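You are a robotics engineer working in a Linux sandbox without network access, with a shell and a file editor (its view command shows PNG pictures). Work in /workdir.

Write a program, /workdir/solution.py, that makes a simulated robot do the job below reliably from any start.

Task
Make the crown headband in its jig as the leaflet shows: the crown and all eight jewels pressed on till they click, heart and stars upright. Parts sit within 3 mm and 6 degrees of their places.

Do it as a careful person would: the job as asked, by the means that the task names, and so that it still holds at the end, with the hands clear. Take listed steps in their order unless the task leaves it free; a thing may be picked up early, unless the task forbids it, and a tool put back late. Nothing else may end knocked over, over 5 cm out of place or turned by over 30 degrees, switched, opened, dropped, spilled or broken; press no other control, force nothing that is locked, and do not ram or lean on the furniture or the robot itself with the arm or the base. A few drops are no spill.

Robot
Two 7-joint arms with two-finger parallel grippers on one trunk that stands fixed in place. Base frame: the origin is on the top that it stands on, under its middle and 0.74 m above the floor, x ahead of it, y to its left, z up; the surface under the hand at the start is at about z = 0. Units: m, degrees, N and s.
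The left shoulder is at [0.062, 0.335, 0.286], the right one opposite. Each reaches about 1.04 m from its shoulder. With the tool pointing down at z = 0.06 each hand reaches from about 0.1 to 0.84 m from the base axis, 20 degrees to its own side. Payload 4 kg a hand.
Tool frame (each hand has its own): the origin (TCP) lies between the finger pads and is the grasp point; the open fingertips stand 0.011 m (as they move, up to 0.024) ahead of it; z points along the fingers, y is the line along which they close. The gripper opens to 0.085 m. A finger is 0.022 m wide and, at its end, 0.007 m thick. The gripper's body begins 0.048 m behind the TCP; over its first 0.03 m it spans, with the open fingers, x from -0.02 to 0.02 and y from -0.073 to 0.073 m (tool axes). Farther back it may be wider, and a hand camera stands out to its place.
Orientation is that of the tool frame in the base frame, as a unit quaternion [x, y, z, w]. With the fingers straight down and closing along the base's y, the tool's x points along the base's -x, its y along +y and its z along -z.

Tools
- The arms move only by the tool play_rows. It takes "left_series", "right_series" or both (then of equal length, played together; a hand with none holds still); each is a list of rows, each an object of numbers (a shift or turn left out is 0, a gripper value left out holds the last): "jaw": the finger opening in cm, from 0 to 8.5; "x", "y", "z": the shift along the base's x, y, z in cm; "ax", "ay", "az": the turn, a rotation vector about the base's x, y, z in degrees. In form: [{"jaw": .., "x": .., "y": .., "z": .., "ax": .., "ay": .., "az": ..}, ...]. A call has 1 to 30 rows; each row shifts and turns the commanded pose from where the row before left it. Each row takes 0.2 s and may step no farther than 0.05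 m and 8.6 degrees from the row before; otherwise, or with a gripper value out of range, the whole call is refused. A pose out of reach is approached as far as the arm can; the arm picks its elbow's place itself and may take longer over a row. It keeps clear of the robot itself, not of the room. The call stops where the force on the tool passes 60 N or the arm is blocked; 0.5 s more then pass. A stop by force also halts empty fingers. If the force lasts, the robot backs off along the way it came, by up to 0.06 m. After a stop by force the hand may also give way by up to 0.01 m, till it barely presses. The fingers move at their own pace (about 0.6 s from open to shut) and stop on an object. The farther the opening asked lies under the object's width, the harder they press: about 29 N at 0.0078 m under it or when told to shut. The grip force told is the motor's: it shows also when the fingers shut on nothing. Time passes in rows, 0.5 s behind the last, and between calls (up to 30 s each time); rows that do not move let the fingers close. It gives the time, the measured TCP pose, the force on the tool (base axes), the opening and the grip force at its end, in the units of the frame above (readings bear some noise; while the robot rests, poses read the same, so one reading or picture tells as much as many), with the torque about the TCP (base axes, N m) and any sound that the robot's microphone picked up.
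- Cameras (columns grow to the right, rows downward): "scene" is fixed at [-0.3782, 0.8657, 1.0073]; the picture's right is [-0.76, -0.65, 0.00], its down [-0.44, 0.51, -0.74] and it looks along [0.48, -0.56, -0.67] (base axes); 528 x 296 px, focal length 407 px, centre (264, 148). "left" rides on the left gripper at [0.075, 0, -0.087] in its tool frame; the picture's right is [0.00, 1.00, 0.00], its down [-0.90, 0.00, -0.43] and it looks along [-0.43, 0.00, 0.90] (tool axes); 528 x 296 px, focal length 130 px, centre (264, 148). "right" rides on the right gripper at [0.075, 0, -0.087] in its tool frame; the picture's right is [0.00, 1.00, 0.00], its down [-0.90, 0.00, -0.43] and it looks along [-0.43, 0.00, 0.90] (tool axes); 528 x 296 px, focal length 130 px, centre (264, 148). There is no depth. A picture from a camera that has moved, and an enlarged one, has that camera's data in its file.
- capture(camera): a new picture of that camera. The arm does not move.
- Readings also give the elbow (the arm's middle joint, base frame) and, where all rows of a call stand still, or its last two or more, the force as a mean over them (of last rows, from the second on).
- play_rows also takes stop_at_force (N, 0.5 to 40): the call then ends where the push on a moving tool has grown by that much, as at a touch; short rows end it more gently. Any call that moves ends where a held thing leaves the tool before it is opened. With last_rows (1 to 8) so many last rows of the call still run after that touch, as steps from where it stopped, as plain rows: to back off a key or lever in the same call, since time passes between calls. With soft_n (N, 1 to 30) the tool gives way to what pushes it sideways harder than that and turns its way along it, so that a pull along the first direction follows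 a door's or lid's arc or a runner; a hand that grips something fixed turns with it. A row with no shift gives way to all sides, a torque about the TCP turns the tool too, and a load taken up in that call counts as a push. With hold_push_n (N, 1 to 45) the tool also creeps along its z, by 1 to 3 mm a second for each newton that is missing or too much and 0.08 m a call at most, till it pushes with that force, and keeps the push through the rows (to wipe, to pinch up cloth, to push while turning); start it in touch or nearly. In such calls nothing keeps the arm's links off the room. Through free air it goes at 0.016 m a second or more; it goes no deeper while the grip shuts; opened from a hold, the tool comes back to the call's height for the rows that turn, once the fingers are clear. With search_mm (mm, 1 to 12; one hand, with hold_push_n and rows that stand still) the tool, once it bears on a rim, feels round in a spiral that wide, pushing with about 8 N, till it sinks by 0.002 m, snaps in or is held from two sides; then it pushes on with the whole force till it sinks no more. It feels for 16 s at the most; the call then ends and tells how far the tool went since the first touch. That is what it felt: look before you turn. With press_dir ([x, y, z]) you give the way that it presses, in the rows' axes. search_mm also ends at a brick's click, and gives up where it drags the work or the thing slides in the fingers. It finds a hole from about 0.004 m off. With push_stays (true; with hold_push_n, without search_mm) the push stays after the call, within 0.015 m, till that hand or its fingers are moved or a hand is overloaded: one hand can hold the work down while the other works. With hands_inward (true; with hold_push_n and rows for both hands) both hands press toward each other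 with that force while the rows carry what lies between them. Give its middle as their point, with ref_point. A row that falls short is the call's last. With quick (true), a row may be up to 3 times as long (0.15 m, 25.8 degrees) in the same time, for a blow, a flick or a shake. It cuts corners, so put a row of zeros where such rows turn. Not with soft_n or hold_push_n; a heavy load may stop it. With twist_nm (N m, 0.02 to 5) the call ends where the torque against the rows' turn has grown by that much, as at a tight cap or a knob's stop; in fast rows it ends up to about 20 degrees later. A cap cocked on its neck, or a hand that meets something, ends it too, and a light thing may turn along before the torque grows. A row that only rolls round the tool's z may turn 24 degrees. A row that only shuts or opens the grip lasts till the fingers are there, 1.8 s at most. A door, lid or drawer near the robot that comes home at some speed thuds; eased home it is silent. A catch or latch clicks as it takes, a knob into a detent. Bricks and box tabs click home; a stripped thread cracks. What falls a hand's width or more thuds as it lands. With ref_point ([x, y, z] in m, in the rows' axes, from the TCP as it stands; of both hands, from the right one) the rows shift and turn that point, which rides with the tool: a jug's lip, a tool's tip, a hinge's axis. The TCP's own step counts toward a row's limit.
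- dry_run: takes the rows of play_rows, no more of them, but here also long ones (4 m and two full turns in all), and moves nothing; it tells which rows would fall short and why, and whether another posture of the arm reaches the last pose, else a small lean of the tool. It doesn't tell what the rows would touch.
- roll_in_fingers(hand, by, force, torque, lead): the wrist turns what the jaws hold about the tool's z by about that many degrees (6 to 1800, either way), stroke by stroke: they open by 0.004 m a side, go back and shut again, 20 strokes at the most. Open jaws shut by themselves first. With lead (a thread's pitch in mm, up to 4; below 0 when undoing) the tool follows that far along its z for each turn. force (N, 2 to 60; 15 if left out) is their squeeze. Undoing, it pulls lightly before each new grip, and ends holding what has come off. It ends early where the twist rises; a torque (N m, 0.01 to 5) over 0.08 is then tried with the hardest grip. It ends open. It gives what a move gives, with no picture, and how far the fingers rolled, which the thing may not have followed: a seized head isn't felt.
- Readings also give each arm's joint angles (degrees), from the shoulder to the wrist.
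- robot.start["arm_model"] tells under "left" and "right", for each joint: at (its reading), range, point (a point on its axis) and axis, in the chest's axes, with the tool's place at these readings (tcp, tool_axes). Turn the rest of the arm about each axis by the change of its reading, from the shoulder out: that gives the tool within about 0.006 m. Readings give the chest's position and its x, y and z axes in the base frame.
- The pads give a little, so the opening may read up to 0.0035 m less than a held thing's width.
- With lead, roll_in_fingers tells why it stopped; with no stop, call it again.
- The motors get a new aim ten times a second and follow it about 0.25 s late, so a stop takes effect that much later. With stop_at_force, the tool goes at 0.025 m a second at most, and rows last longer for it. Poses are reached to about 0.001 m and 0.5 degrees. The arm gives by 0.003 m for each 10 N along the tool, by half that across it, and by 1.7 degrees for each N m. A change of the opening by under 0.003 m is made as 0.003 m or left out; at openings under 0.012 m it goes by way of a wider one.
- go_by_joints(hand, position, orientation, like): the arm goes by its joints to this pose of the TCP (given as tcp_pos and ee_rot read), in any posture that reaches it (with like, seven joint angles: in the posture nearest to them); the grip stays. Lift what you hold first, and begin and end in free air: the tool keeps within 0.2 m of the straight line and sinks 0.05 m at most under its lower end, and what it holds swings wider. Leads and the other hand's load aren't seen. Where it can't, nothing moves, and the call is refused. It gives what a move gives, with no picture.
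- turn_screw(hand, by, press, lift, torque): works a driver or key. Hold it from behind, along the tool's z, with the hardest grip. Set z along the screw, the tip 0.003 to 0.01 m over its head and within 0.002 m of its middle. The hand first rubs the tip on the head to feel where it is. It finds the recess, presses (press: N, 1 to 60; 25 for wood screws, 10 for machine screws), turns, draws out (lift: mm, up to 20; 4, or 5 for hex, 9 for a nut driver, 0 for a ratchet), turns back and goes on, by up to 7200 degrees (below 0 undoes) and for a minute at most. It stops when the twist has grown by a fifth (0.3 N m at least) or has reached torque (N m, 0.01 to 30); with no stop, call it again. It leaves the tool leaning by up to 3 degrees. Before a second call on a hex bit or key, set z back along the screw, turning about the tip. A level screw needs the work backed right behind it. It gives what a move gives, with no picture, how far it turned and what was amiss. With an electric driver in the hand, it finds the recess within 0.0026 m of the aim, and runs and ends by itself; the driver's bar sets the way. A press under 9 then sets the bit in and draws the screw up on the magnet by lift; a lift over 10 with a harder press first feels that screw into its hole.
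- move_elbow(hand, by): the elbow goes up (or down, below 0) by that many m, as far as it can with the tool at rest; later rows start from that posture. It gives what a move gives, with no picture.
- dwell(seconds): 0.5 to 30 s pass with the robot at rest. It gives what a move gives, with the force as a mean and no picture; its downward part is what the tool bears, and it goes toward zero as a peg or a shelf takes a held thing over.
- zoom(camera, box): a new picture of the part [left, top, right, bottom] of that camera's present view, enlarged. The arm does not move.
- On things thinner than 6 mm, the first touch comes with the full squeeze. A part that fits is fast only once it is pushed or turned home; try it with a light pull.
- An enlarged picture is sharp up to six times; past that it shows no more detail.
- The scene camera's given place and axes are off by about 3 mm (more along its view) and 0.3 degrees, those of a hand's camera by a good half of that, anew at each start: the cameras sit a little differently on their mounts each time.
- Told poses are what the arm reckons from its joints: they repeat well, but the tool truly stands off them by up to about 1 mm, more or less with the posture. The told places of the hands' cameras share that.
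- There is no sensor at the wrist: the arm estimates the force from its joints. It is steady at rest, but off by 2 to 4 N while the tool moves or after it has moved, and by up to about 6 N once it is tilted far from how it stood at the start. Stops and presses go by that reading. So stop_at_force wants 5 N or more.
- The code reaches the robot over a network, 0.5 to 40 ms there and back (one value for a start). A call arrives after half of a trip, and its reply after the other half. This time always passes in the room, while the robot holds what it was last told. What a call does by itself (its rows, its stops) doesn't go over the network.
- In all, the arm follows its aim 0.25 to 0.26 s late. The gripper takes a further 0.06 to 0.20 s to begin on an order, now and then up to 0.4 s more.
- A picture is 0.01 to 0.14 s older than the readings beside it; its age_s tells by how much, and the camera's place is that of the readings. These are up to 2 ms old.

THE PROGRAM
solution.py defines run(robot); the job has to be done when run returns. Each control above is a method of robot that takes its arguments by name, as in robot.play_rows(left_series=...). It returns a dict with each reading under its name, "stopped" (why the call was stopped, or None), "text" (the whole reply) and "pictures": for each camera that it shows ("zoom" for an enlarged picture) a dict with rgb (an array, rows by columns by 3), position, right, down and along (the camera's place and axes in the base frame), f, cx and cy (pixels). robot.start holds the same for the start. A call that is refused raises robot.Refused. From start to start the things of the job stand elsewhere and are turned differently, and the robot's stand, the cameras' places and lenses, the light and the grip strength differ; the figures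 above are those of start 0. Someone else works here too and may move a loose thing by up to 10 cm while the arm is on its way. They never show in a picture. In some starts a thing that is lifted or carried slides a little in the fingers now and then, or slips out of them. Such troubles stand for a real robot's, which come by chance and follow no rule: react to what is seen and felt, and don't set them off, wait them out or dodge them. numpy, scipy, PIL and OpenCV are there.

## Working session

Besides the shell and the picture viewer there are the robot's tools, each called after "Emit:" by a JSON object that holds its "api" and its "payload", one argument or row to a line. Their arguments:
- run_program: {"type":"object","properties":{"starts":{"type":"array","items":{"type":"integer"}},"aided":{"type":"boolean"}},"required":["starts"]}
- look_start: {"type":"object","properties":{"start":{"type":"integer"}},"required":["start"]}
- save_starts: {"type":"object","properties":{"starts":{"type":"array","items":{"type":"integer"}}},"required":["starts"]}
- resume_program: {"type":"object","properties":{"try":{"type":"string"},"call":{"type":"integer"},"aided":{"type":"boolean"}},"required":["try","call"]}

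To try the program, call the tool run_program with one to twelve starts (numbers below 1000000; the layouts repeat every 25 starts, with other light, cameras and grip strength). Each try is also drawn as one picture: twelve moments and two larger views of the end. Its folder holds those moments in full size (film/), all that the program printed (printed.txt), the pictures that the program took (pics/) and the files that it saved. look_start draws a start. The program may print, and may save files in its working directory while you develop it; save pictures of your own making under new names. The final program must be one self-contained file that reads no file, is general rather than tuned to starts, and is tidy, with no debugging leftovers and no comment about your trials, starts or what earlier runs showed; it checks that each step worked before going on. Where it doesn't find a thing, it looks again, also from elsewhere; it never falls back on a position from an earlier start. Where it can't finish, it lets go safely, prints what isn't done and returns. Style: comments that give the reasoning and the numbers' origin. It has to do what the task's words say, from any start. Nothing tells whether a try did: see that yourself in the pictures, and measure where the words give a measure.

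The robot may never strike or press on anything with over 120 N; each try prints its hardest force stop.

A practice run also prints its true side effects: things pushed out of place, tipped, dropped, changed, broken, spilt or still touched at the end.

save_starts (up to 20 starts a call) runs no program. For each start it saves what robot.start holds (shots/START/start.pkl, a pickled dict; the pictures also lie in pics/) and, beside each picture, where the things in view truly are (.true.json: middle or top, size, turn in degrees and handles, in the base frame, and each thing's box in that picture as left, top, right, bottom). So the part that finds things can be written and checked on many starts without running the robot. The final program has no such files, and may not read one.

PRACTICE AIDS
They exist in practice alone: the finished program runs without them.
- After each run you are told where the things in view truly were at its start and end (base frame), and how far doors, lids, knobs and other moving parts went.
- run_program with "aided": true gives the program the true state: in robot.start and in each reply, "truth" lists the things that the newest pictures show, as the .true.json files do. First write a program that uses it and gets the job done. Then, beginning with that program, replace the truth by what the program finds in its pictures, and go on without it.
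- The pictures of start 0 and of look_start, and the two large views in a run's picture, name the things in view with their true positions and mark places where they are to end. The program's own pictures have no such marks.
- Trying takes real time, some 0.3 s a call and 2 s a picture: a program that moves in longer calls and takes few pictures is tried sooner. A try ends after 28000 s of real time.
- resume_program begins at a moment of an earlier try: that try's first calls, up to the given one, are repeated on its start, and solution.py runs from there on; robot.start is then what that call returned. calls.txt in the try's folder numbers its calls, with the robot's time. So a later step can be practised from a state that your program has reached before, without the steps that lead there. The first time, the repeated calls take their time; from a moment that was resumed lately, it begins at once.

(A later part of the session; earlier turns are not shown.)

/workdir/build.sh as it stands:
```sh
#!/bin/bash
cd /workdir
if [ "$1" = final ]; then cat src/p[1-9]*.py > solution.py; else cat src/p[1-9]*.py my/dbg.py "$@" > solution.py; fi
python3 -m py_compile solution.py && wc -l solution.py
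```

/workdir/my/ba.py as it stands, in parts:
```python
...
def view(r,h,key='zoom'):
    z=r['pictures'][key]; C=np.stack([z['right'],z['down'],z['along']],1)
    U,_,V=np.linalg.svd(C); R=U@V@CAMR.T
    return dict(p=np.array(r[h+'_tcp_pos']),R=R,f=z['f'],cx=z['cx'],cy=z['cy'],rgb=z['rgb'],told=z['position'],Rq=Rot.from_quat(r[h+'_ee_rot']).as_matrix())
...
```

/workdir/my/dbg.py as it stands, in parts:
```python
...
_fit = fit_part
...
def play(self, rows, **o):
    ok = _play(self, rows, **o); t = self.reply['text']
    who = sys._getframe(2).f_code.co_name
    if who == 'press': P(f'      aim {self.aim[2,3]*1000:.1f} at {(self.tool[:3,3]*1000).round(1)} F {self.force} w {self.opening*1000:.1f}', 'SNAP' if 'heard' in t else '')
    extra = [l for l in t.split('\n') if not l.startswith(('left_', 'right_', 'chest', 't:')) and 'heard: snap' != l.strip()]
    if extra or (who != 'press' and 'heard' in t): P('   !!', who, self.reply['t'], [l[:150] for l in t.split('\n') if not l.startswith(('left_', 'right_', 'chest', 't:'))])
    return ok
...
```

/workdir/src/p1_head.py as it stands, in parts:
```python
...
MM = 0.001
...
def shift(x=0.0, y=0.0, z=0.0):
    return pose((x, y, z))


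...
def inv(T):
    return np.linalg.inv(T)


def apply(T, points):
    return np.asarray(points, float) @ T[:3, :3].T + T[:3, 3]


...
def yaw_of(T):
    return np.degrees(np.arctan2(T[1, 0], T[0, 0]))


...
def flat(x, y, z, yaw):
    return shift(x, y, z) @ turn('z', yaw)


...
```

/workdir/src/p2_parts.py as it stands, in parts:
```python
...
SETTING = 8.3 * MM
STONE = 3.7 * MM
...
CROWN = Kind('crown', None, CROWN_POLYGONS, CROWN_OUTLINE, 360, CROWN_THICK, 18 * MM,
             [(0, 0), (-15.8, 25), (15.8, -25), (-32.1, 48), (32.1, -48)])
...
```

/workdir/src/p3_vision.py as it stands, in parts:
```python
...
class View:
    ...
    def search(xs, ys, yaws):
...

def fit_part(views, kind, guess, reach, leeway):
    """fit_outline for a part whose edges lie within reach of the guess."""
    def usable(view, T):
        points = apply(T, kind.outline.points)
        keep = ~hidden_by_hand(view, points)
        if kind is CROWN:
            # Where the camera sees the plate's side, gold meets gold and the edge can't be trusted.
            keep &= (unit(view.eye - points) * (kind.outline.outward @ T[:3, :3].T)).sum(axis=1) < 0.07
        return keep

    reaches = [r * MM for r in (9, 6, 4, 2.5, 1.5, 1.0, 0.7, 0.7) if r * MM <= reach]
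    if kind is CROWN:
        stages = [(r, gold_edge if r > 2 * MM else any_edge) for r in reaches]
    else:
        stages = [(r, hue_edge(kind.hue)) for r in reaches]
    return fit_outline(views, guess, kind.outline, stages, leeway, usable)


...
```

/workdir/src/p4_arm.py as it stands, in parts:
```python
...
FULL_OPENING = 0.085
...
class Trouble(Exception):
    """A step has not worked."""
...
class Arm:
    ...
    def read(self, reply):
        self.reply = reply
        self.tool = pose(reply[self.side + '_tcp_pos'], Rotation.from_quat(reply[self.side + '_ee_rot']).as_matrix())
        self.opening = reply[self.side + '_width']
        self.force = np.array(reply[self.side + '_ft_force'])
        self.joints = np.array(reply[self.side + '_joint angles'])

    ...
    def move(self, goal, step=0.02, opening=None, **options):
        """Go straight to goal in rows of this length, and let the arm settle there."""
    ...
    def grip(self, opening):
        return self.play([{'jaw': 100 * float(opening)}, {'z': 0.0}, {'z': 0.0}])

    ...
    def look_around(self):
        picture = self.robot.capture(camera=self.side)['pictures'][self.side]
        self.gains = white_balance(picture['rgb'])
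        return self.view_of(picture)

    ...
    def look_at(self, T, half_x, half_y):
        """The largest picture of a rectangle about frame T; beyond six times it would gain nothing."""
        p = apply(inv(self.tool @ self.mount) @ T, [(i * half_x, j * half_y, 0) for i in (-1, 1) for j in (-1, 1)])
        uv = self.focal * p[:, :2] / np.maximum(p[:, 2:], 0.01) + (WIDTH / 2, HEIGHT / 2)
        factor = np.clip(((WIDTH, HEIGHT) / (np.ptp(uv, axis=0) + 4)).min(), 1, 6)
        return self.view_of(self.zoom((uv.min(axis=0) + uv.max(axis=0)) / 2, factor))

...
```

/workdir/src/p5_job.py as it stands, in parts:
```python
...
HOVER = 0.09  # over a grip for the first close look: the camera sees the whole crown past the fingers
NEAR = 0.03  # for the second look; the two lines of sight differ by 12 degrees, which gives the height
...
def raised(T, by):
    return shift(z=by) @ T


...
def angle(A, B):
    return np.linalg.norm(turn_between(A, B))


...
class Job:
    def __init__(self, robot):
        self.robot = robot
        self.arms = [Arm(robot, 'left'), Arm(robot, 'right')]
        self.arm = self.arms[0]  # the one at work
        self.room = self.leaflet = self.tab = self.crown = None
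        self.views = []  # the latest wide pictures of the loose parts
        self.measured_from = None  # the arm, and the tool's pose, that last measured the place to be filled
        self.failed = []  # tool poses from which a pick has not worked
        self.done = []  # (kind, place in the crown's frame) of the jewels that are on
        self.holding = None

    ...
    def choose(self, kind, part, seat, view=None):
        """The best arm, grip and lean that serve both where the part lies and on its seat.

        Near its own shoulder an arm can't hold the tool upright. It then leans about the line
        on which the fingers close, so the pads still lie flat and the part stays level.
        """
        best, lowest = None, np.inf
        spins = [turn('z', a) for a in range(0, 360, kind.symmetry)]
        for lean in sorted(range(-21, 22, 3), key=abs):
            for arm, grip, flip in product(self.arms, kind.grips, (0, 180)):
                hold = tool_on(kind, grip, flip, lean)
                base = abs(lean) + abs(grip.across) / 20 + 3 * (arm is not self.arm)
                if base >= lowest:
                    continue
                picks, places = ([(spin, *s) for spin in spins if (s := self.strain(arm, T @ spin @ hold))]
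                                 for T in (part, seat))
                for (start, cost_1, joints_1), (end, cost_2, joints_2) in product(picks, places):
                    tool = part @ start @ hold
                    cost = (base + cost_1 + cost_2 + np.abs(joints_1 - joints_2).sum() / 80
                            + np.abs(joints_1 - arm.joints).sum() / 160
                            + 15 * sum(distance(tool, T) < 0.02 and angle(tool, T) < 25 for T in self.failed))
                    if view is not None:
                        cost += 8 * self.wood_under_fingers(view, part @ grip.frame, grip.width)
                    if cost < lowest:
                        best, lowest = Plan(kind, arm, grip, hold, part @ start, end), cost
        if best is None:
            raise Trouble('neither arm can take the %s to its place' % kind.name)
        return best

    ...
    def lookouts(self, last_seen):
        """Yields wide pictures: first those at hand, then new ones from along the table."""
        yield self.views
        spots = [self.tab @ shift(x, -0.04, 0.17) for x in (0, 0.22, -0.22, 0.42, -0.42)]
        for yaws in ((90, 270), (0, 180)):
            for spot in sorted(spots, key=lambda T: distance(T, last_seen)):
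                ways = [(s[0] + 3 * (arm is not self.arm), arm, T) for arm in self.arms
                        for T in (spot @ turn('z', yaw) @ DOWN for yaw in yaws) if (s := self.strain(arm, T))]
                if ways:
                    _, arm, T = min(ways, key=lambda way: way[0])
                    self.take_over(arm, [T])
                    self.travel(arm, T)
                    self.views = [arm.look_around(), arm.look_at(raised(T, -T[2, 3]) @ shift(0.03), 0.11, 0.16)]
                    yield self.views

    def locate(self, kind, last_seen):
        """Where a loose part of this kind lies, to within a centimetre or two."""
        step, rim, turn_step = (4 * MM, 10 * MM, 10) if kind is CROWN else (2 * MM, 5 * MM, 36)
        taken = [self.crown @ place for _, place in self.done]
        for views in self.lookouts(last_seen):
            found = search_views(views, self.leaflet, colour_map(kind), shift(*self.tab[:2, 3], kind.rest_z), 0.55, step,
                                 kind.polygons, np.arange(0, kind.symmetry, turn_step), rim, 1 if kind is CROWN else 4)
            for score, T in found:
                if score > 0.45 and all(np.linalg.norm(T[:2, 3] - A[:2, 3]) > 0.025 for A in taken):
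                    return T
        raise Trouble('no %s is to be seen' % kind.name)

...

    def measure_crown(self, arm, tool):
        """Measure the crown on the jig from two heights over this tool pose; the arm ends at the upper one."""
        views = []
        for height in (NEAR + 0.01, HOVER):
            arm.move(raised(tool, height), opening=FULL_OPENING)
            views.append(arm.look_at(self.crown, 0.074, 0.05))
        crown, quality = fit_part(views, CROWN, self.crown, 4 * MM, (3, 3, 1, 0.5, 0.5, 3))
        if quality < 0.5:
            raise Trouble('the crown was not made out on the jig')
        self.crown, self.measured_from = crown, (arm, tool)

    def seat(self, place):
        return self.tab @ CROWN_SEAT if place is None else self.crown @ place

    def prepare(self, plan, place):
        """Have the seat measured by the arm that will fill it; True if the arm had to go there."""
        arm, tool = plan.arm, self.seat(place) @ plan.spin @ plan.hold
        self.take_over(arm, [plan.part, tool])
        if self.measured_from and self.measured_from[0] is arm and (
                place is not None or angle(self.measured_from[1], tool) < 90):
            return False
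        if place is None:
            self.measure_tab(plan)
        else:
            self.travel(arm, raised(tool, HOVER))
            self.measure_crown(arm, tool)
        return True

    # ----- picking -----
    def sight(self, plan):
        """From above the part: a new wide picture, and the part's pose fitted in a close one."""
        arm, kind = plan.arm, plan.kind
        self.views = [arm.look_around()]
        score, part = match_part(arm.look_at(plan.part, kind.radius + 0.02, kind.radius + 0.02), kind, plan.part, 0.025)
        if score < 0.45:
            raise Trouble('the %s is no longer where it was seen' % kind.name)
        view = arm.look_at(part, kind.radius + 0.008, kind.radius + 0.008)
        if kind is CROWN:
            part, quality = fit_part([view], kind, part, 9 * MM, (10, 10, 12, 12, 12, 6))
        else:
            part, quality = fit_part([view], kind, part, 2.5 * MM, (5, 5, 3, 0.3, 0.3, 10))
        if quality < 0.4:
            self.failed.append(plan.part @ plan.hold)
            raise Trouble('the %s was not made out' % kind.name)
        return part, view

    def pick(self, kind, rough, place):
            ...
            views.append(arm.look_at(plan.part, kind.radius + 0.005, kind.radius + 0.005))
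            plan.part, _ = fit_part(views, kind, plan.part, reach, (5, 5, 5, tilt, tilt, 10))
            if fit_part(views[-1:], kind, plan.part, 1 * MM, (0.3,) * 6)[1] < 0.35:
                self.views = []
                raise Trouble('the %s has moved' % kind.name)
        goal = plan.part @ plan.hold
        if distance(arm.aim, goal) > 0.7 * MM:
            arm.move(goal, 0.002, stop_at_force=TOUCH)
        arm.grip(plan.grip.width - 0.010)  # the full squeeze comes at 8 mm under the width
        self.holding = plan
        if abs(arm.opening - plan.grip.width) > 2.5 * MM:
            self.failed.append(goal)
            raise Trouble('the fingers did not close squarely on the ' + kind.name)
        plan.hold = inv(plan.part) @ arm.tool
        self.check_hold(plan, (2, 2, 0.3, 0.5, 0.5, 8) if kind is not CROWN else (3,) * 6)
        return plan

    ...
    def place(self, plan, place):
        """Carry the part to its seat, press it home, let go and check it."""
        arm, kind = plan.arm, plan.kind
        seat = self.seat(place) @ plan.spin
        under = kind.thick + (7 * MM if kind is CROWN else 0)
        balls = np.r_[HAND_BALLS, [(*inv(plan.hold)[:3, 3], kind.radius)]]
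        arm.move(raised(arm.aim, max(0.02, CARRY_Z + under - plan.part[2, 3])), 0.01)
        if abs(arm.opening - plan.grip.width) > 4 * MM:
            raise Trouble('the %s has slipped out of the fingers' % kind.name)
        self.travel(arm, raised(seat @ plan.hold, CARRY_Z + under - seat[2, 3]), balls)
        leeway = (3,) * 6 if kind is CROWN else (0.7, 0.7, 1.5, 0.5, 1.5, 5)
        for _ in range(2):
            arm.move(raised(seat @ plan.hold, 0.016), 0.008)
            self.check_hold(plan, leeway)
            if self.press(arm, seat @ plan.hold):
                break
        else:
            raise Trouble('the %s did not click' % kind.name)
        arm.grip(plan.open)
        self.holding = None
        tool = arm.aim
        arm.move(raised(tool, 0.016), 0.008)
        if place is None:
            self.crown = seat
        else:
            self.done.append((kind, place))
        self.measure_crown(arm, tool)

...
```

View /workdir/runs/015_start1/film.png

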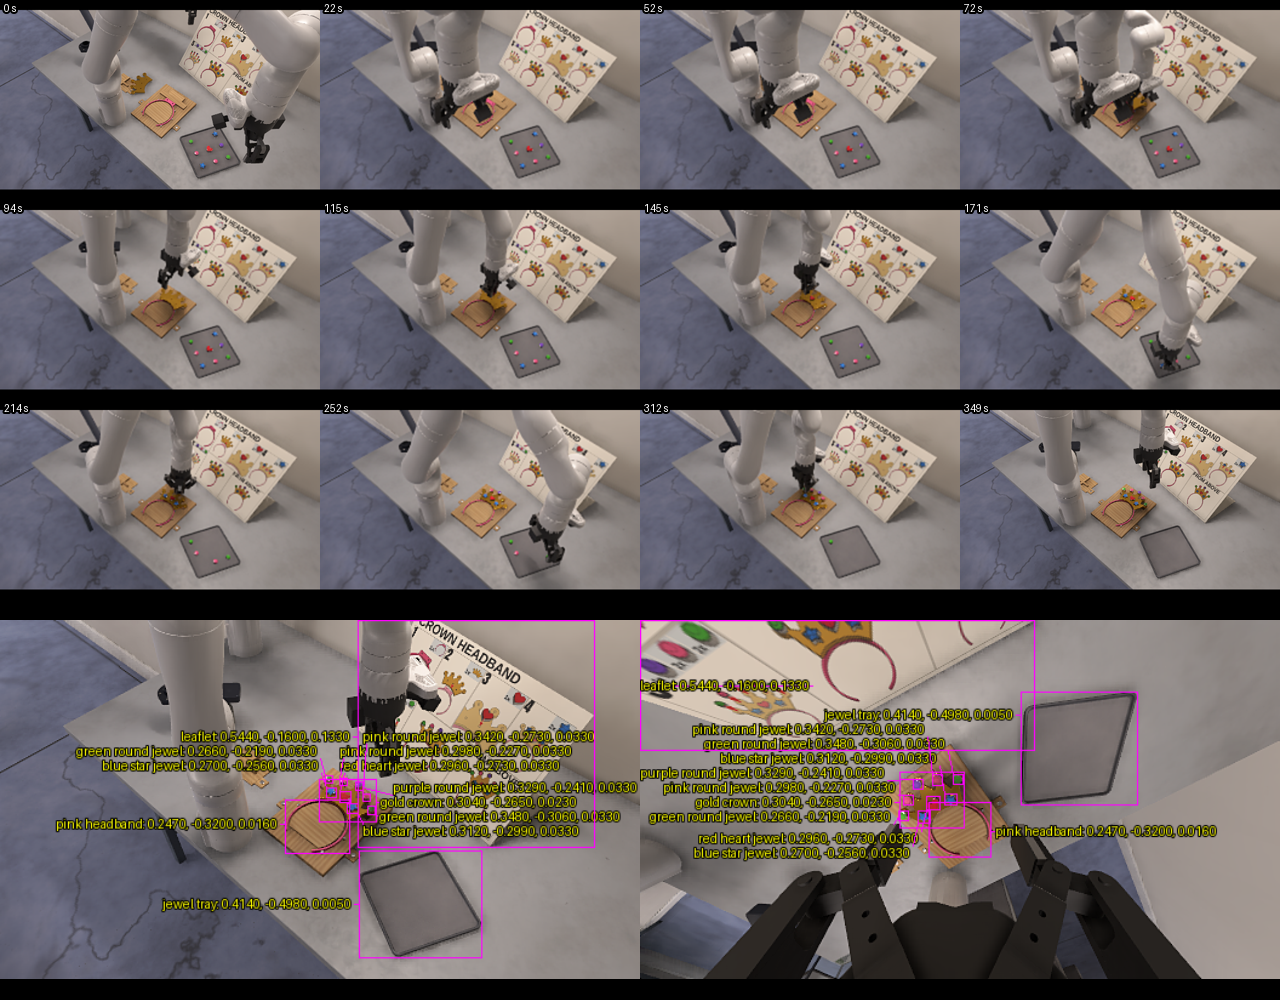

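```bash
cd /workdir; head -95 runs/015_start1/log.txt | cut -c1-150; wc -l src/*
```

```text
   !! survey 0.9 ["left joints allow a turn about the tool's z of: [50.0, -350.0]"]
   !! survey 2.0 ["right joints allow a turn about the tool's z of: [80.0, -360.0]"]
   !! survey 6.2 ["right joints allow a turn about the tool's z of: [40.0, -360.0]"]
   !! survey 8.4 ["left joints allow a turn about the tool's z of: [30.0, -320.0]"]
survey leaflet [ 467. -213.    0.] yaw -57.0 tilt 0.0 tab [ 285. -273.   20.] yaw -42.0 tilt 0.0 mounts ['[1.31 2.36 2.47] [0.04 0.05 0.11]', '[ 1.96 
== crown t=8.4 [ 161. -153.   18.] yaw 60.0 tilt 0.0
  plan left across 0 tool [ 153.6 -148.7   26.9] yaw -120.0 tilt 0.0 spin 0 gap 0.042 0.105
   !! travel 22.2 ["right joints allow a turn about the tool's z of: [170.0, -180.0]"]
   !! travel 26.2 ["left joints allow a turn about the tool's z of: [30.0, -360.0]"]
   !! measure_tab 27.3 ["left joints allow a turn about the tool's z of: [30.0, -360.0]"]
   !! measure_tab 28.8 ["left joints allow a turn about the tool's z of: [40.0, -360.0]"]
   !! measure_tab 30.4 ["left joints allow a turn about the tool's z of: [30.0, -360.0]"]
  tab [ 288.  -278.3   20.2] yaw -45.1 tilt 0.0
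   !! travel 37.6 ["left joints allow a turn about the tool's z of: [180.0, -210.0]"]
   match 0.76 [ 161. -159.   18.] yaw 66.0 tilt 0.0
   fit#0 sight crown n=1 q=0.94 d=[ 1.86 -0.29 -4.61] [-0.57 -0.   -1.04] | [ 162.  -157.4   13.4] yaw 65.0 tilt 0.6
  plan left across 25 tool [ 172.7 -133.6   24.9] yaw 49.2 tilt 0.6 spin 0 gap 0.077 0.108
   !! travel 41.7 ["left joints allow a turn about the tool's z of: [200.0, -180.0]"]
   !! measure_tab 42.7 ["left joints allow a turn about the tool's z of: [200.0, -180.0]"]
   !! measure_tab 44.0 ["left joints allow a turn about the tool's z of: [200.0, -190.0]"]
   !! measure_tab 45.4 ["left joints allow a turn about the tool's z of: [200.0, -180.0]"]
  tab [ 287.9 -277.1   20.8] yaw -45.0 tilt 0.0
   !! travel 52.8 ["left joints allow a turn about the tool's z of: [360.0, -80.0]"]
   match 0.86 [ 162.  -155.4   13.4] yaw 66.0 tilt 0.6
   fit#1 sight crown n=1 q=0.87 d=[-1.86 -0.34 -0.03] [ 0.45 -0.17 -0.98] | [ 161.6 -157.3   13.4] yaw 65.0 tilt 0.2
  plan left across 25 tool [ 172.3 -133.5   24.9] yaw 49.2 tilt 0.2 spin 0 gap 0.077 0.108
   !! pick 54.3 ["left joints allow a turn about the tool's z of: [360.0, -80.0]"]
   fit#2 pick crown n=2 q=0.84 d=[ 0.27 -0.1   0.5 ] [-0.1  -0.16 -0.06] | [ 161.8 -157.1   13.9] yaw 65.0 tilt 0.4
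   fit#3 pick crown n=1 q=0.87 d=[-0.01 -0.06  0.01] [-0.    0.   -0.04] | [ 161.8 -157.1   13.9] yaw 64.9 tilt 0.4
   !! pick 56.3 ["left joints allow a turn about the tool's z of: [360.0, -80.0]"]
   fit#4 pick crown n=3 q=0.84 d=[-0.06 -0.1  -0.05] [-0.11  0.   -0.01] | [ 161.8 -157.1   13.8] yaw 65.0 tilt 0.5
   fit#5 pick crown n=1 q=0.90 d=[-0.22 -0.12 -0.15] [-0.05  0.04  0.03] | [ 161.9 -157.4   13.7] yaw 65.0 tilt 0.5
   !! pick 57.9 ["left joints allow a turn about the tool's z of: [360.0, -80.0]"]
   fit#6 check_hold crown n=2 q=0.93 d=[-0.3  -0.08 -0.33] [0.51 0.4  0.36] | [ 161.8 -157.5   13.5] yaw 65.3 tilt 0.2
  picked w 66.1/66.1 grip 34.2
   !! place 59.9 ["left joints allow a turn about the tool's z of: [360.0, -80.0]"]
   !! travel 67.4 ["left joints allow a turn about the tool's z of: [200.0, -190.0]"]
   !! place 68.9 ["left joints allow a turn about the tool's z of: [200.0, -190.0]"]
   fit#7 check_hold crown n=2 q=0.97 d=[-0.93  0.55 -3.04] [-2.15 -3.43 -0.57] | [ 300.7 -263.2   41.1] yaw -45.5 tilt 4.1
    home [ 320.  -284.1   41.9] q [66.1 61.7 -1.6 50.7  0.9 67.  -6.1]
      aim 52.9 at [ 320.2 -283.4   52.6] F [ 1.1 -1.3  0.1] w 65.7 
   !! press 70.1 ["left joints allow a turn about the tool's z of: [200.0, -180.0]"]
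      aim 50.9 at [ 319.7 -284.6   50.3] F [ 1.4 -1.9 -0.3] w 65.7 
   !! press 71.0 ["left joints allow a turn about the tool's z of: [200.0, -180.0]"]
      aim 49.4 at [ 319.7 -284.4   49.1] F [ 0.4 -1.1 -0.9] w 65.7 
   !! press 71.9 ["left joints allow a turn about the tool's z of: [200.0, -180.0]"]
      aim 48.4 at [ 319.8 -283.7   48.3] F [ 0.5 -0.1 -1. ] w 65.7 
   !! press 72.8 ["left joints allow a turn about the tool's z of: [200.0, -180.0]"]
      aim 43.9 at [ 320.1 -284.3   43.7] F [ 0.3 -1.   0.5] w 65.7 
   !! press 74.3 ["left joints allow a turn about the tool's z of: [200.0, -180.0]"]
      aim 41.4 at [ 320.3 -284.7   42.9] F [ 0.4 -0.5  3.5] w 65.7 
   !! press 75.4 ["left joints allow a turn about the tool's z of: [200.0, -180.0]"]
      aim 38.9 at [ 320.5 -284.7   42.8] F [ 0.1 -0.7  6.7] w 65.7 
   !! press 76.5 ["left joints allow a turn about the tool's z of: [200.0, -180.0]"]
      aim 36.4 at [ 320.7 -285.1   42.6] F [ 0.1  0.4 10.1] w 65.7 
   !! press 77.6 ["left joints allow a turn about the tool's z of: [200.0, -180.0]"]
      aim 33.9 at [ 320.7 -285.2   41.7] F [-0.8  2.1 12.2] w 65.7 SNAP
   !! press 78.7 ["left joints allow a turn about the tool's z of: [200.0, -180.0]", 'heard: snap']
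      aim 41.7 at [ 320.4 -284.2   41.7] F [ 1.2 -0.3  1.2] w 65.7 
   !! press 79.8 ["left joints allow a turn about the tool's z of: [200.0, -180.0]"]
    PRESS True [ 0.4 -0.1 -0.2]
   !! place 81.2 ["left joints allow a turn about the tool's z of: [200.0, -180.0]"]
   !! place 82.3 ["left joints allow a turn about the tool's z of: [200.0, -180.0]"]
   !! measure_crown 83.4 ["left joints allow a turn about the tool's z of: [190.0, -180.0]"]
   !! measure_crown 84.7 ["left joints allow a turn about the tool's z of: [190.0, -180.0]"]
   fit#8 measure_crown crown n=2 q=0.93 d=[ 0.8  -0.08  0.62] [ 0.2  -0.21 -0.37] | [ 301.2 -265.    28.9] yaw -45.4 tilt 0.3
  placed t=84.7
== red heart t=84.7 [ 415.9 -503.1   12.3] yaw 0.0 tilt 0.0
  plan right across 0.0 tool [ 417.2 -504.3   30. ] yaw -0.0 tilt 3.0 spin 0 gap 0.143 0.127
   !! travel 89.6 ["left joints allow a turn about the tool's z of: [170.0, -180.0]"]
   !! travel 94.1 ["right joints allow a turn about the tool's z of: [130.0, -340.0]"]
   !! measure_crown 95.4 ["right joints allow a turn about the tool's z of: [190.0, -330.0]"]
   !! measure_crown 96.7 ["right joints allow a turn about the tool's z of: [130.0, -340.0]"]
   fit#9 measure_crown crown n=2 q=0.84 d=[ 0.51 -0.19 -0.86] [-0.11 -0.12  0.05] | [ 301.4 -265.5   28.1] yaw -45.3 tilt 0.3
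   !! travel 102.1 ["right joints allow a turn about the tool's z of: [270.0, -210.0]"]
   match 0.92 [ 414.5 -498.2   12.3] yaw -48.0 tilt 0.0
   fit#10 sight red he n=1 q=1.00 d=[-0.42 -0.43 -0.73] [-0.11  0.05 -1.02] | [ 413.9 -498.2   11.6] yaw -49.0 tilt 0.1
  plan right across 0.0 tool [ 413.9 -499.9   29.3] yaw -49.0 tilt 3.0 spin 0 gap 0.136 0.127
   !! travel 105.9 ["right joints allow a turn about the tool's z of: [220.0, -260.0]"]
   !! pick 107.5 ["right joints allow a turn about the tool's z of: [210.0, -260.0]"]
   fit#11 pick red he n=2 q=1.00 d=[0.52 0.59 1.94] [ 0.02 -0.06  0.03] | [ 414.7 -498.2   13.5] yaw -49.0 tilt 0.1
   fit#12 pick red he n=1 q=1.00 d=[-0.06 -0.03 -0.02] [ 0.01 -0.02  0.04] | [ 414.7 -498.2   13.5] yaw -48.9 tilt 0.1
   !! pick 109.4 ["right joints allow a turn about the tool's z of: [210.0, -260.0]"]
   fit#13 pick red he n=3 q=0.92 d=[-0.11 -0.12 -0.32] [-0.02  0.04  0.02] | [ 414.6 -498.2   13.2] yaw -49.0 tilt 0.1
   fit#14 pick red he n=1 q=0.98 d=[ 0.11 -0.3  -0.02] [-0.02  0.22  0.01] | [ 414.4 -498.5   13.2] yaw -49.0 tilt 0.3
   !! pick 110.9 ["right joints allow a turn about the tool's z of: [210.0, -260.0]"]
   fit#15 check_hold red he n=1 q=0.93 d=[-0.07  0.07  0.27] [-0.1   0.83  0.05] | [ 414.6 -498.1   13.5] yaw -48.9 tilt 0.9
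  picked w 21.7/21.1 grip 38.8
   !! place 112.8 ["right joints allow a turn about the tool's z of: [220.0, -260.0]"]
   !! travel 115.9 ["right joints allow a turn about the tool's z of: [190.0, -340.0]"]
   !! place 117.0 ["right joints allow a turn about the tool's z of: [190.0, -320.0]"]
   fit#16 check_hold red he n=1 q=0.72 d=[-0.29  0.    0.11] [ 0.11 -2.44  0.14] | [ 295.  -270.9   52.4] yaw -45.2 tilt 2.5
    home [ 296.6 -273.6   53.9] q [ 11.2  21.    0.1 141.2  -5.2  18.8 -51.5]
      aim 64.9 at [ 296.8 -273.6   64.7] F [ 1.3 -1.   0. ] w 21.7 
   !! press 118.2 ["right joints allow a turn about the tool's z of: [200.0, -310.0]"]
   77 src/p1_head.py
  149 src/p2_parts.py
  325 src/p3_vision.py
  153 src/p4_arm.py
  414 src/p5_job.py
 1118 total
```

```bash
cd /workdir; ls runs/015_start1 | tr '\n' ' '; sed -i "s/not l.startswith(('left_', 'right_', 'chest', 't:'))/not l.startswith(('left_', 'right_', 'chest', 't:', 'left joints', 'right joints'))/g" my/dbg.py; grep -v "joints allow" runs/015_start1/log.txt | grep -v "fit#.* pick \|aim " | sed -n '26,200p' | cut -c1-135
```

```text
calls.txt film film.png fits.pkl log.txt pics printed.txt solution.py   picked w 21.7/21.1 grip 38.8
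   fit#16 check_hold red he n=1 q=0.72 d=[-0.29  0.    0.11] [ 0.11 -2.44  0.14] | [ 295.  -270.9   52.4] yaw -45.2 tilt 2.5
    home [ 296.6 -273.6   53.9] q [ 11.2  21.    0.1 141.2  -5.2  18.8 -51.5]
    PRESS True [0.  0.1 0.3]
   fit#17 measure_crown crown n=2 q=0.93 d=[0.29 0.09 0.23] [ 0.02  0.01 -0.16] | [ 301.7 -265.6   28.3] yaw -45.5 tilt 0.3
  placed t=130.3
== blue star t=130.3 [ 449.9 -437.1   12.3] yaw 0.0 tilt 0.0
  plan right across 0.0 tool [ 452.5 -436.1   30.6] yaw -0.0 tilt 6.0 spin 72 gap 0.079 0.126
   match 0.91 [ 447.8 -436.4   12.3] yaw 12.0 tilt 0.0
   fit#18 sight blue s n=1 q=1.00 d=[ 0.31  0.03 -0.14] [-0.01  0.    0.1 ] | [ 448.1 -436.3   12.2] yaw 12.1 tilt 0.0
  plan right across 0.0 tool [ 450.4 -434.8   30.4] yaw 12.1 tilt 6.0 spin 72 gap 0.073 0.126
   fit#23 check_hold blue s n=1 q=0.98 d=[-0.34  0.36  0.04] [-0.09  0.35 -0.22] | [ 448.3 -436.    13.4] yaw 11.9 tilt 0.4
  picked w 20.9/20.3 grip 38.8
   fit#24 check_hold blue s n=1 q=0.95 d=[ 0.24  0.05 -0.08] [-0.06  2.32 -0.97] | [ 268.  -256.2   52.5] yaw 25.6 tilt 2.5
    home [ 269.1 -254.5   54.7] q [ 20.1  21.7  -0.6 139.9   2.4  24.3   3.7]
    PRESS True [0.  0.  0.3]
   fit#25 measure_crown crown n=2 q=0.87 d=[ 1.53  0.17 -0.05] [ 0.08  0.41 -1.51] | [ 302.9 -266.6   28.3] yaw -47.0 tilt 0.2
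  placed t=161.7
== blue star t=161.7 [ 447.9 -435.1   12.3] yaw 0.0 tilt 0.0
  plan right across 0.0 tool [ 447.9 -434.1   29.5] yaw -0.0 tilt 0.0 spin 72 gap 0.093 0.131
   match 0.00 [ 412.2 -470.8   12.3] yaw 0.0 tilt 0.0
 TROUBLE pick Trouble('the blue star is no longer where it was seen') t=164.7
  let go
== blue star t=166.8 [ 379.9 -561.1   12.3] yaw 36.0 tilt 0.0
  plan right across 0.0 tool [ 379.9 -562.2   29.5] yaw -0.0 tilt 0.0 spin -72 gap 0.203 0.138
   match 0.91 [ 379.9 -560.4   12.3] yaw 48.0 tilt 0.0
   fit#26 sight blue s n=1 q=1.00 d=[-0.35  0.44 -0.85] [ 0.02 -0.01  2.16] | [ 379.4 -560.4   11.5] yaw 50.2 tilt 0.0
  plan right across 0.0 tool [ 379.6 -561.4   28.7] yaw 14.2 tilt 0.0 spin -72 gap 0.195 0.138
   fit#31 check_hold blue s n=1 q=0.92 d=[-0.04 -0.25  0.08] [ 0.06 -0.46 -0.01] | [ 379.8 -560.2   12.6] yaw -165.8 tilt 0.5
  picked w 20.9/20.3 grip 40.0
   fit#32 check_hold blue s n=1 q=0.83 d=[-0.03 -0.02 -0.78] [ 0.03 -1.59  0.89] | [ 310.4 -300.4   51.4] yaw -118.2 tilt 1.5
    home [ 311.5 -302.    54.5] q [  4.7  21.5  -1.2 140.2  -0.2  18.3  55.3]
    PRESS True [ 0.1 -0.5 -1.2]
   fit#33 measure_crown crown n=2 q=0.85 d=[ 0.32 -0.19 -0.91] [-0.01 -0.65  0.57] | [ 303.  -267.    27.4] yaw -46.4 tilt 0.6
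  placed t=195.2
== purple round jewel t=195.2 [ 461.9 -485.1   12.3] yaw 0.0 tilt 0.0
  plan right across 0.0 tool [ 461.9 -485.1   29.7] yaw 54.0 tilt 0.0 spin 108 gap 0.100 0.098
   match 0.90 [ 461.9 -484.4   12.3] yaw 0.0 tilt 0.0
   fit#34 sight purple n=1 q=1.00 d=[-0.24 -1.11 -2.76] [-0.02  0.03 -1.75] | [ 461.7 -485.5    9.5] yaw -1.8 tilt 0.0
  plan right across 0.0 tool [ 461.7 -485.5   26.9] yaw 52.2 tilt 0.0 spin 108 gap 0.098 0.098
   fit#39 check_hold purple n=1 q=0.98 d=[-0.31  0.72  0.03] [-0.16  0.35  0.64] | [ 462.  -483.8   13.7] yaw 31.6 tilt 0.3
  picked w 14.8/14.6 grip 43.0
   fit#40 check_hold purple n=1 q=1.00 d=[-0.07 -0.01 -0.16] [-0.19  1.89  0.74] | [ 330.1 -241.2   51.7] yaw 62.1 tilt 2.3
    home [ 329.3 -242.4   52.7] q [ 16.8  23.7  -1.6 135.    2.1  21.   58.4]
    PRESS True [0.  0.2 1.3]
   fit#41 measure_crown crown n=2 q=0.80 d=[ 0.2  -0.22 -0.45] [-0.09  0.44 -0.15] | [ 302.9 -267.3   26.9] yaw -46.6 tilt 0.1
  placed t=220.4
== pink round jewel t=220.4 [ 427.9 -547.1   12.3] yaw 0.0 tilt 0.0
  plan right across 0.0 tool [ 427.9 -547.1   29.7] yaw 18.0 tilt 0.0 spin -72 gap 0.152 0.114
   match 0.93 [ 427.9 -546.4   12.3] yaw 0.0 tilt 0.0
   fit#42 sight pink r n=1 q=1.00 d=[-0.43 -0.18 -1.15] [0.02 0.05 7.1 ] | [ 427.5 -546.6   11.1] yaw 7.1 tilt 0.1
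  plan right across 0.0 tool [ 427.5 -546.6   28.6] yaw 25.1 tilt 0.1 spin -72 gap 0.150 0.114
   fit#47 check_hold pink r n=1 q=1.00 d=[-0.12  0.32  0.11] [ 0.18 -0.69 -0.16] | [ 428.4 -546.7   13.3] yaw -172.9 tilt 0.8
  picked w 14.8/14.6 grip 40.0
   fit#48 check_hold pink r n=1 q=0.76 d=[-0.17 -0.08  0.2 ] [-0.04 -1.47  0.2 ] | [ 298.  -227.2   51.2] yaw -118.6 tilt 1.5
    home [ 297.7 -229.    51.6] q [ 21.3  22.1  -1.4 139.6   0.6  17.9  56.3]
    PRESS True [-0.   0.   1.7]
   fit#49 measure_crown crown n=2 q=0.78 d=[-0.65  0.47  1.59] [ 0.11 -0.04  0.15] | [ 302.8 -266.5   28.5] yaw -46.4 tilt 0.2
  placed t=249.2
== pink round jewel t=249.2 [ 427.9 -547.1   12.3] yaw 0.0 tilt 0.0
  plan right across 0.0 tool [ 427.9 -547.1   29.7] yaw 18.0 tilt 0.0 spin -108 gap 0.152 0.097
   match 0.00 [ 395.7 -579.3   12.3] yaw 0.0 tilt 0.0
 TROUBLE pick Trouble('the pink round jewel is no longer where it was seen') t=252.9
  let go
== pink round jewel t=255.0 [ 365.9 -513.1   12.3] yaw 0.0 tilt 0.0
  plan right across 0.0 tool [ 365.9 -513.1   29.7] yaw 18.0 tilt 0.0 spin -108 gap 0.181 0.097
   match 0.94 [ 365.9 -512.4   12.3] yaw 18.0 tilt 0.0
   fit#50 sight pink r n=1 q=1.00 d=[-0.33  0.12 -0.88] [0.04 0.04 0.04] | [ 365.6 -512.4   11.4] yaw 18.0 tilt 0.1
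  plan right across 0.0 tool [ 365.6 -512.4   28.8] yaw 36.0 tilt 0.1 spin -72 gap 0.178 0.105
   fit#55 check_hold pink r n=1 q=1.00 d=[ 0.14 -0.33  0.14] [ 0.24 -0.61  0.05] | [ 366.1 -512.    13.5] yaw -161.9 tilt 0.7
  picked w 14.8/14.6 grip 42.3
   fit#56 check_hold pink r n=1 q=0.63 d=[-0.01  0.06 -0.05] [ 0.06 -1.25  0.49] | [ 341.9 -273.1   52.7] yaw -118.1 tilt 0.8
    home [ 341.8 -273.8   54.3] q [  8.1  23.7  -2.5 134.4   0.2  21.5  68.6]
    PRESS True [-0.1  0.1 -0.2]
   fit#57 measure_crown crown n=2 q=0.65 d=[ 0.29 -0.33 -0.67] [-0.36  0.3  -0.06] | [ 302.8 -266.9   27.8] yaw -46.5 tilt 0.2
  placed t=284.0
== green round jewel t=284.0 [ 475.9 -533.1   12.3] yaw 0.0 tilt 0.0
  plan right across 0.0 tool [ 477.1 -533.5   30.3] yaw -18.0 tilt 3.0 spin 72 gap 0.115 0.118
   match 0.94 [ 475.9 -532.4   12.3] yaw 0.0 tilt 0.0
   fit#58 sight green  n=1 q=1.00 d=[-0.93  0.51 -2.28] [ 0.05  0.04 -2.11] | [ 475.  -531.9   10. ] yaw -2.1 tilt 0.1
  plan right across 0.0 tool [ 476.2 -532.3   28. ] yaw -20.1 tilt 3.1 spin 72 gap 0.113 0.118
   fit#63 check_hold green  n=1 q=1.00 d=[-0.04  0.43  0.07] [-0.29  0.64  0.92] | [ 476.5 -531.9   13.3] yaw -40.1 tilt 0.8
  picked w 14.8/14.6 grip 41.6
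   fit#64 check_hold green  n=1 q=0.71 d=[-0.4  -0.08  0.7 ] [ 0.08  1.37 -1.28] | [ 265.6 -219.8   52.9] yaw 24.1 tilt 1.8
    home [ 266.4 -218.9   53.7] q [ 27.2  21.2  -1.4 140.7   2.4  20.9  11.9]
    PRESS True [ 0.2  0.2 -0.7]
   fit#65 measure_crown crown n=2 q=0.79 d=[-0.21  0.47  0.42] [ 0.15 -0.15 -0.83] | [ 303.  -266.4   28.2] yaw -47.3 tilt 0.0
  placed t=315.8
== green round jewel t=315.8 [ 475.9 -533.1   12.3] yaw 0.0 tilt 0.0
  plan right across 0.0 tool [ 475.9 -533.1   29.7] yaw -18.0 tilt 0.0 spin -144 gap 0.116 0.113
   match 0.00 [ 443.7 -565.3   12.3] yaw -0.0 tilt 0.0
 TROUBLE pick Trouble('the green round jewel is no longer where it was seen') t=319.6
  let go
== green round jewel t=321.7 [ 351.9 -463.1   12.3] yaw 0.0 tilt 0.0
  plan right across 0.0 tool [ 351.9 -463.1   29.7] yaw -18.0 tilt 0.0 spin 36 gap 0.173 0.113
   match 0.92 [ 351.9 -464.5   12.3] yaw 0.0 tilt 0.0
   fit#66 sight green  n=1 q=1.00 d=[-0.58  0.56 -2.34] [ 0.03  0.04 -2.08] | [ 351.4 -463.9   10. ] yaw -2.1 tilt 0.0
  plan right across 0.0 tool [ 351.4 -464.    27.4] yaw -20.1 tilt 0.0 spin 36 gap 0.171 0.113
   fit#71 check_hold green  n=1 q=1.00 d=[0.01 0.34 0.05] [-0.1   0.57 -2.4 ] | [ 352.8 -464.1   13.5] yaw -37.1 tilt 0.7
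  picked w 14.8/14.6 grip 40.9
   fit#72 check_hold green  n=1 q=0.67 d=[-0.28 -0.02 -0.3 ] [ 0.07  1.73 -0.57] | [ 347.7 -306.7   51.9] yaw -12.0 tilt 2.0
    home [ 348.  -306.5   53.9] q [  3.7  23.9  -0.5 134.3  -0.2  21.5   4.8]
    PRESS True [0.5 0.5 0.1]
   fit#73 measure_crown crown n=2 q=0.60 d=[1.01 0.02 0.23] [0.36 0.14 0.99] | [ 303.7 -267.2   28.5] yaw -46.3 tilt 0.4
  placed t=347.5
```

```bash
cd /workdir; python3 - <<'E'
def sub(f,*pairs):
    s=open(f).read()
    for a,b in pairs:
        assert s.count(a)==1,(s.count(a),a)
        s=s.replace(a,b)
    open(f,'w').write(s)
open('my/sub.py','w').write('''def sub(f,*pairs):
    s=open(f).read()
    for a,b in pairs:
        assert s.count(a)==1,(s.count(a),a)
        s=s.replace(a,b)
    open(f,'w').write(s)
''')
sub('src/p3_vision.py',
('''def fit_part(views, kind, guess, reach, leeway):
    """fit_outline for a part whose edges lie within reach of the guess."""
''','''def hidden_by_jewels(view, T, points, jewels):
    """Which points of the crown at T lie behind one of its jewels, each taken as a round post."""
    eye, hidden = apply(inv(T), view.eye), np.zeros(len(points), bool)
    for kind, place in jewels:
        for height in (0.5 * SETTING, SETTING, SETTING + STONE):
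            passing = points + (eye - points) * height / eye[2]
            hidden |= np.linalg.norm(passing[:, :2] - place[:2, 3], axis=1) < kind.radius + 0.7 * MM
    return hidden


def fit_part(views, kind, guess, reach, leeway, jewels=()):
    """fit_outline for a part whose edges lie within reach of the guess."""
'''),
('''.sum(axis=1) < 0.07
''','''.sum(axis=1) < 0.07
            keep &= ~hidden_by_jewels(view, T, kind.outline.points, jewels)
'''))
sub('src/p5_job.py',
('''        self.measured_from = None''','''        self.emptied = []  # where those pictures still show a part that has been taken since
        self.measured_from = None'''),
('''        taken = [self.crown @ place for _, place in self.done]
        for views in self.lookouts(last_seen):
''','''        for views in self.lookouts(last_seen):
            taken = [self.crown @ place for _, place in self.done] + self.emptied
'''),
('''                    self.views = [arm.look_around(), arm.look_at(raised(T, -T[2, 3]) @ shift(0.03), 0.11, 0.16)]
''','''                    self.views = [arm.look_around(), arm.look_at(raised(T, -T[2, 3]) @ shift(0.03), 0.11, 0.16)]
                    self.emptied = []
'''),
('''        self.views = [arm.look_around()]
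''','''        self.views, self.emptied = [arm.look_around()], []
'''),
('''        self.holding = plan
''','''        self.holding, self.emptied = plan, [plan.part]
'''),
('''    def measure_crown(self, arm, tool):
        """Measure the crown on the jig from two heights over this tool pose; the arm ends at the upper one."""
        views = []
        for height in (NEAR + 0.01, HOVER):
            arm.move(raised(tool, height), opening=FULL_OPENING)
            views.append(arm.look_at(self.crown, 0.074, 0.05))
        crown, quality = fit_part(views, CROWN, self.crown, 4 * MM, (3, 3, 1, 0.5, 0.5, 3))
        if quality < 0.5:
            raise Trouble('the crown was not made out on the jig')
        self.crown, self.measured_from = crown, (arm, tool)
''','''    def measure_crown(self, arm, tool):
        """Measure the crown on the jig from two heights over this tool pose; the arm ends at the upper one.

        The band has a millimetre of play in the jig, so each press shifts the crown a little;
        its height and tilt stay. Returns close pictures of the jewel that was set last.
        """
        views, close = [], []
        for height in (NEAR + 0.01, HOVER):
            arm.move(raised(tool, height), opening=FULL_OPENING)
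            views.append(arm.look_at(self.crown, 0.074, 0.05))
            close += [arm.look_at(self.crown @ place, 0.016, 0.016) for _, place in self.done[-1:]]
        level = flat(*self.crown[:3, 3], yaw_of(self.crown))
        crown, quality = fit_part(views, CROWN, level, 4 * MM, (3, 3, 0.15 if self.done else 0.4, 0.1, 0.1, 3), self.done)
        if quality < 0.5:
            raise Trouble('the crown was not made out on the jig')
        self.crown, self.measured_from = crown, (arm, tool)
        return close
'''),
('''        if self.measured_from and self.measured_from[0] is arm and (
                place is not None or angle(self.measured_from[1], tool) < 90):
            return False
''','''        if self.is_measured(plan.kind, arm, tool):
            return False
'''),
('''    def prepare(self, plan, place):''','''    def is_measured(self, kind, arm, tool):
        return bool(self.measured_from) and self.measured_from[0] is arm and (
            kind is not CROWN or angle(self.measured_from[1], tool) < 90)

    def prepare(self, plan, place):'''),
('''                            + np.abs(joints_1 - arm.joints).sum() / 160
''','''                            + np.abs(joints_1 - arm.joints).sum() / 160
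                            + 3 * (not self.is_measured(kind, arm, seat @ end @ hold))
'''),
("abs(grip.across) / 20 + 3 * (arm is not self.arm)","abs(grip.across) / 12"),
("(0.7, 0.7, 1.5, 0.5, 1.5, 5)","(0.7, 0.7, 1.5, 0.2, 0.2, 5)"),
("(2, 2, 0.3, 0.5, 0.5, 8)","(2, 2, 0.2, 0.2, 0.2, 8)"),
("arm.grip(plan.grip.width - 0.010)","arm.grip(max(0.0, plan.grip.width - 0.012))"),
('''        self.measure_crown(arm, tool)

    def let_go''','''        close = self.measure_crown(arm, tool)
        if place is not None:
            seat = self.crown @ place @ plan.spin
            part, quality = fit_part(close, kind, seat, 2.5 * MM, (3, 3, 0.5, 0.2, 0.2, 8))

    def let_go'''))
sub('my/dbg.py',("def fit_part(views, kind, guess, reach, leeway):\n    T, q = _fit(views, kind, guess, reach, leeway)","def fit_part(views, kind, guess, reach, leeway, *a):\n    T, q = _fit(views, kind, guess, reach, leeway, *a)"))
E
./build.sh
cat > my/sum.py <<'E'
import sys,re,glob
for d in sorted(glob.glob(f'/workdir/runs/{sys.argv[1]}_*'),key=lambda s:int(s.split('start')[1])):
    L=open(d+'/log.txt').read().split('\n'); out=[]; cur=None
    for l in L:
        if l.startswith('=='): cur=[l.split()[1][:3]]; out.append(cur); mq=1
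        elif cur is None: continue
        elif l.startswith('  plan'):
            m=re.search(r'plan (\w)\w+ across (\S+).*tilt (\S+)',l); cur[1:2]=[f'{m[1]}{float(m[2]):.0f}/{float(m[3]):.0f}']
        elif 'check_hold' in l:
            m=re.search(r'd=\[(.*?)\] \[(.*?)\]',l); a=[float(x) for x in m[1].split()]; b=[float(x) for x in m[2].split()]
            if max(map(abs,a))>1.0 or max(map(abs,b))>3: cur.append(f'slip{[round(x,1) for x in a]}{[round(x) for x in b]}'.replace(' ',''))
        if 'fit#' in l:
            q=float(re.search(r'q=(\S+)',l)[1])
            if q<.55: cur.append(f'q{q}@{l.split()[1][:7]}')
        if 'PRESS' in l:
            z=l.split('[')[1].strip(']').split()[2]; cur.append(('ok' if 'True' in l else 'MISS')+z)
        if 'TROUBLE' in l: cur.append('T:'+l[l.index('(')+2:][:60].split("')")[0].split('")')[0])
        if '!!' in l: cur.append('!!'+l[l.index('['):][:70])
    print(d.split('start')[1],' | '.join(' '.join(c) for c in out))
E
```

```text
1200 solution.py
```

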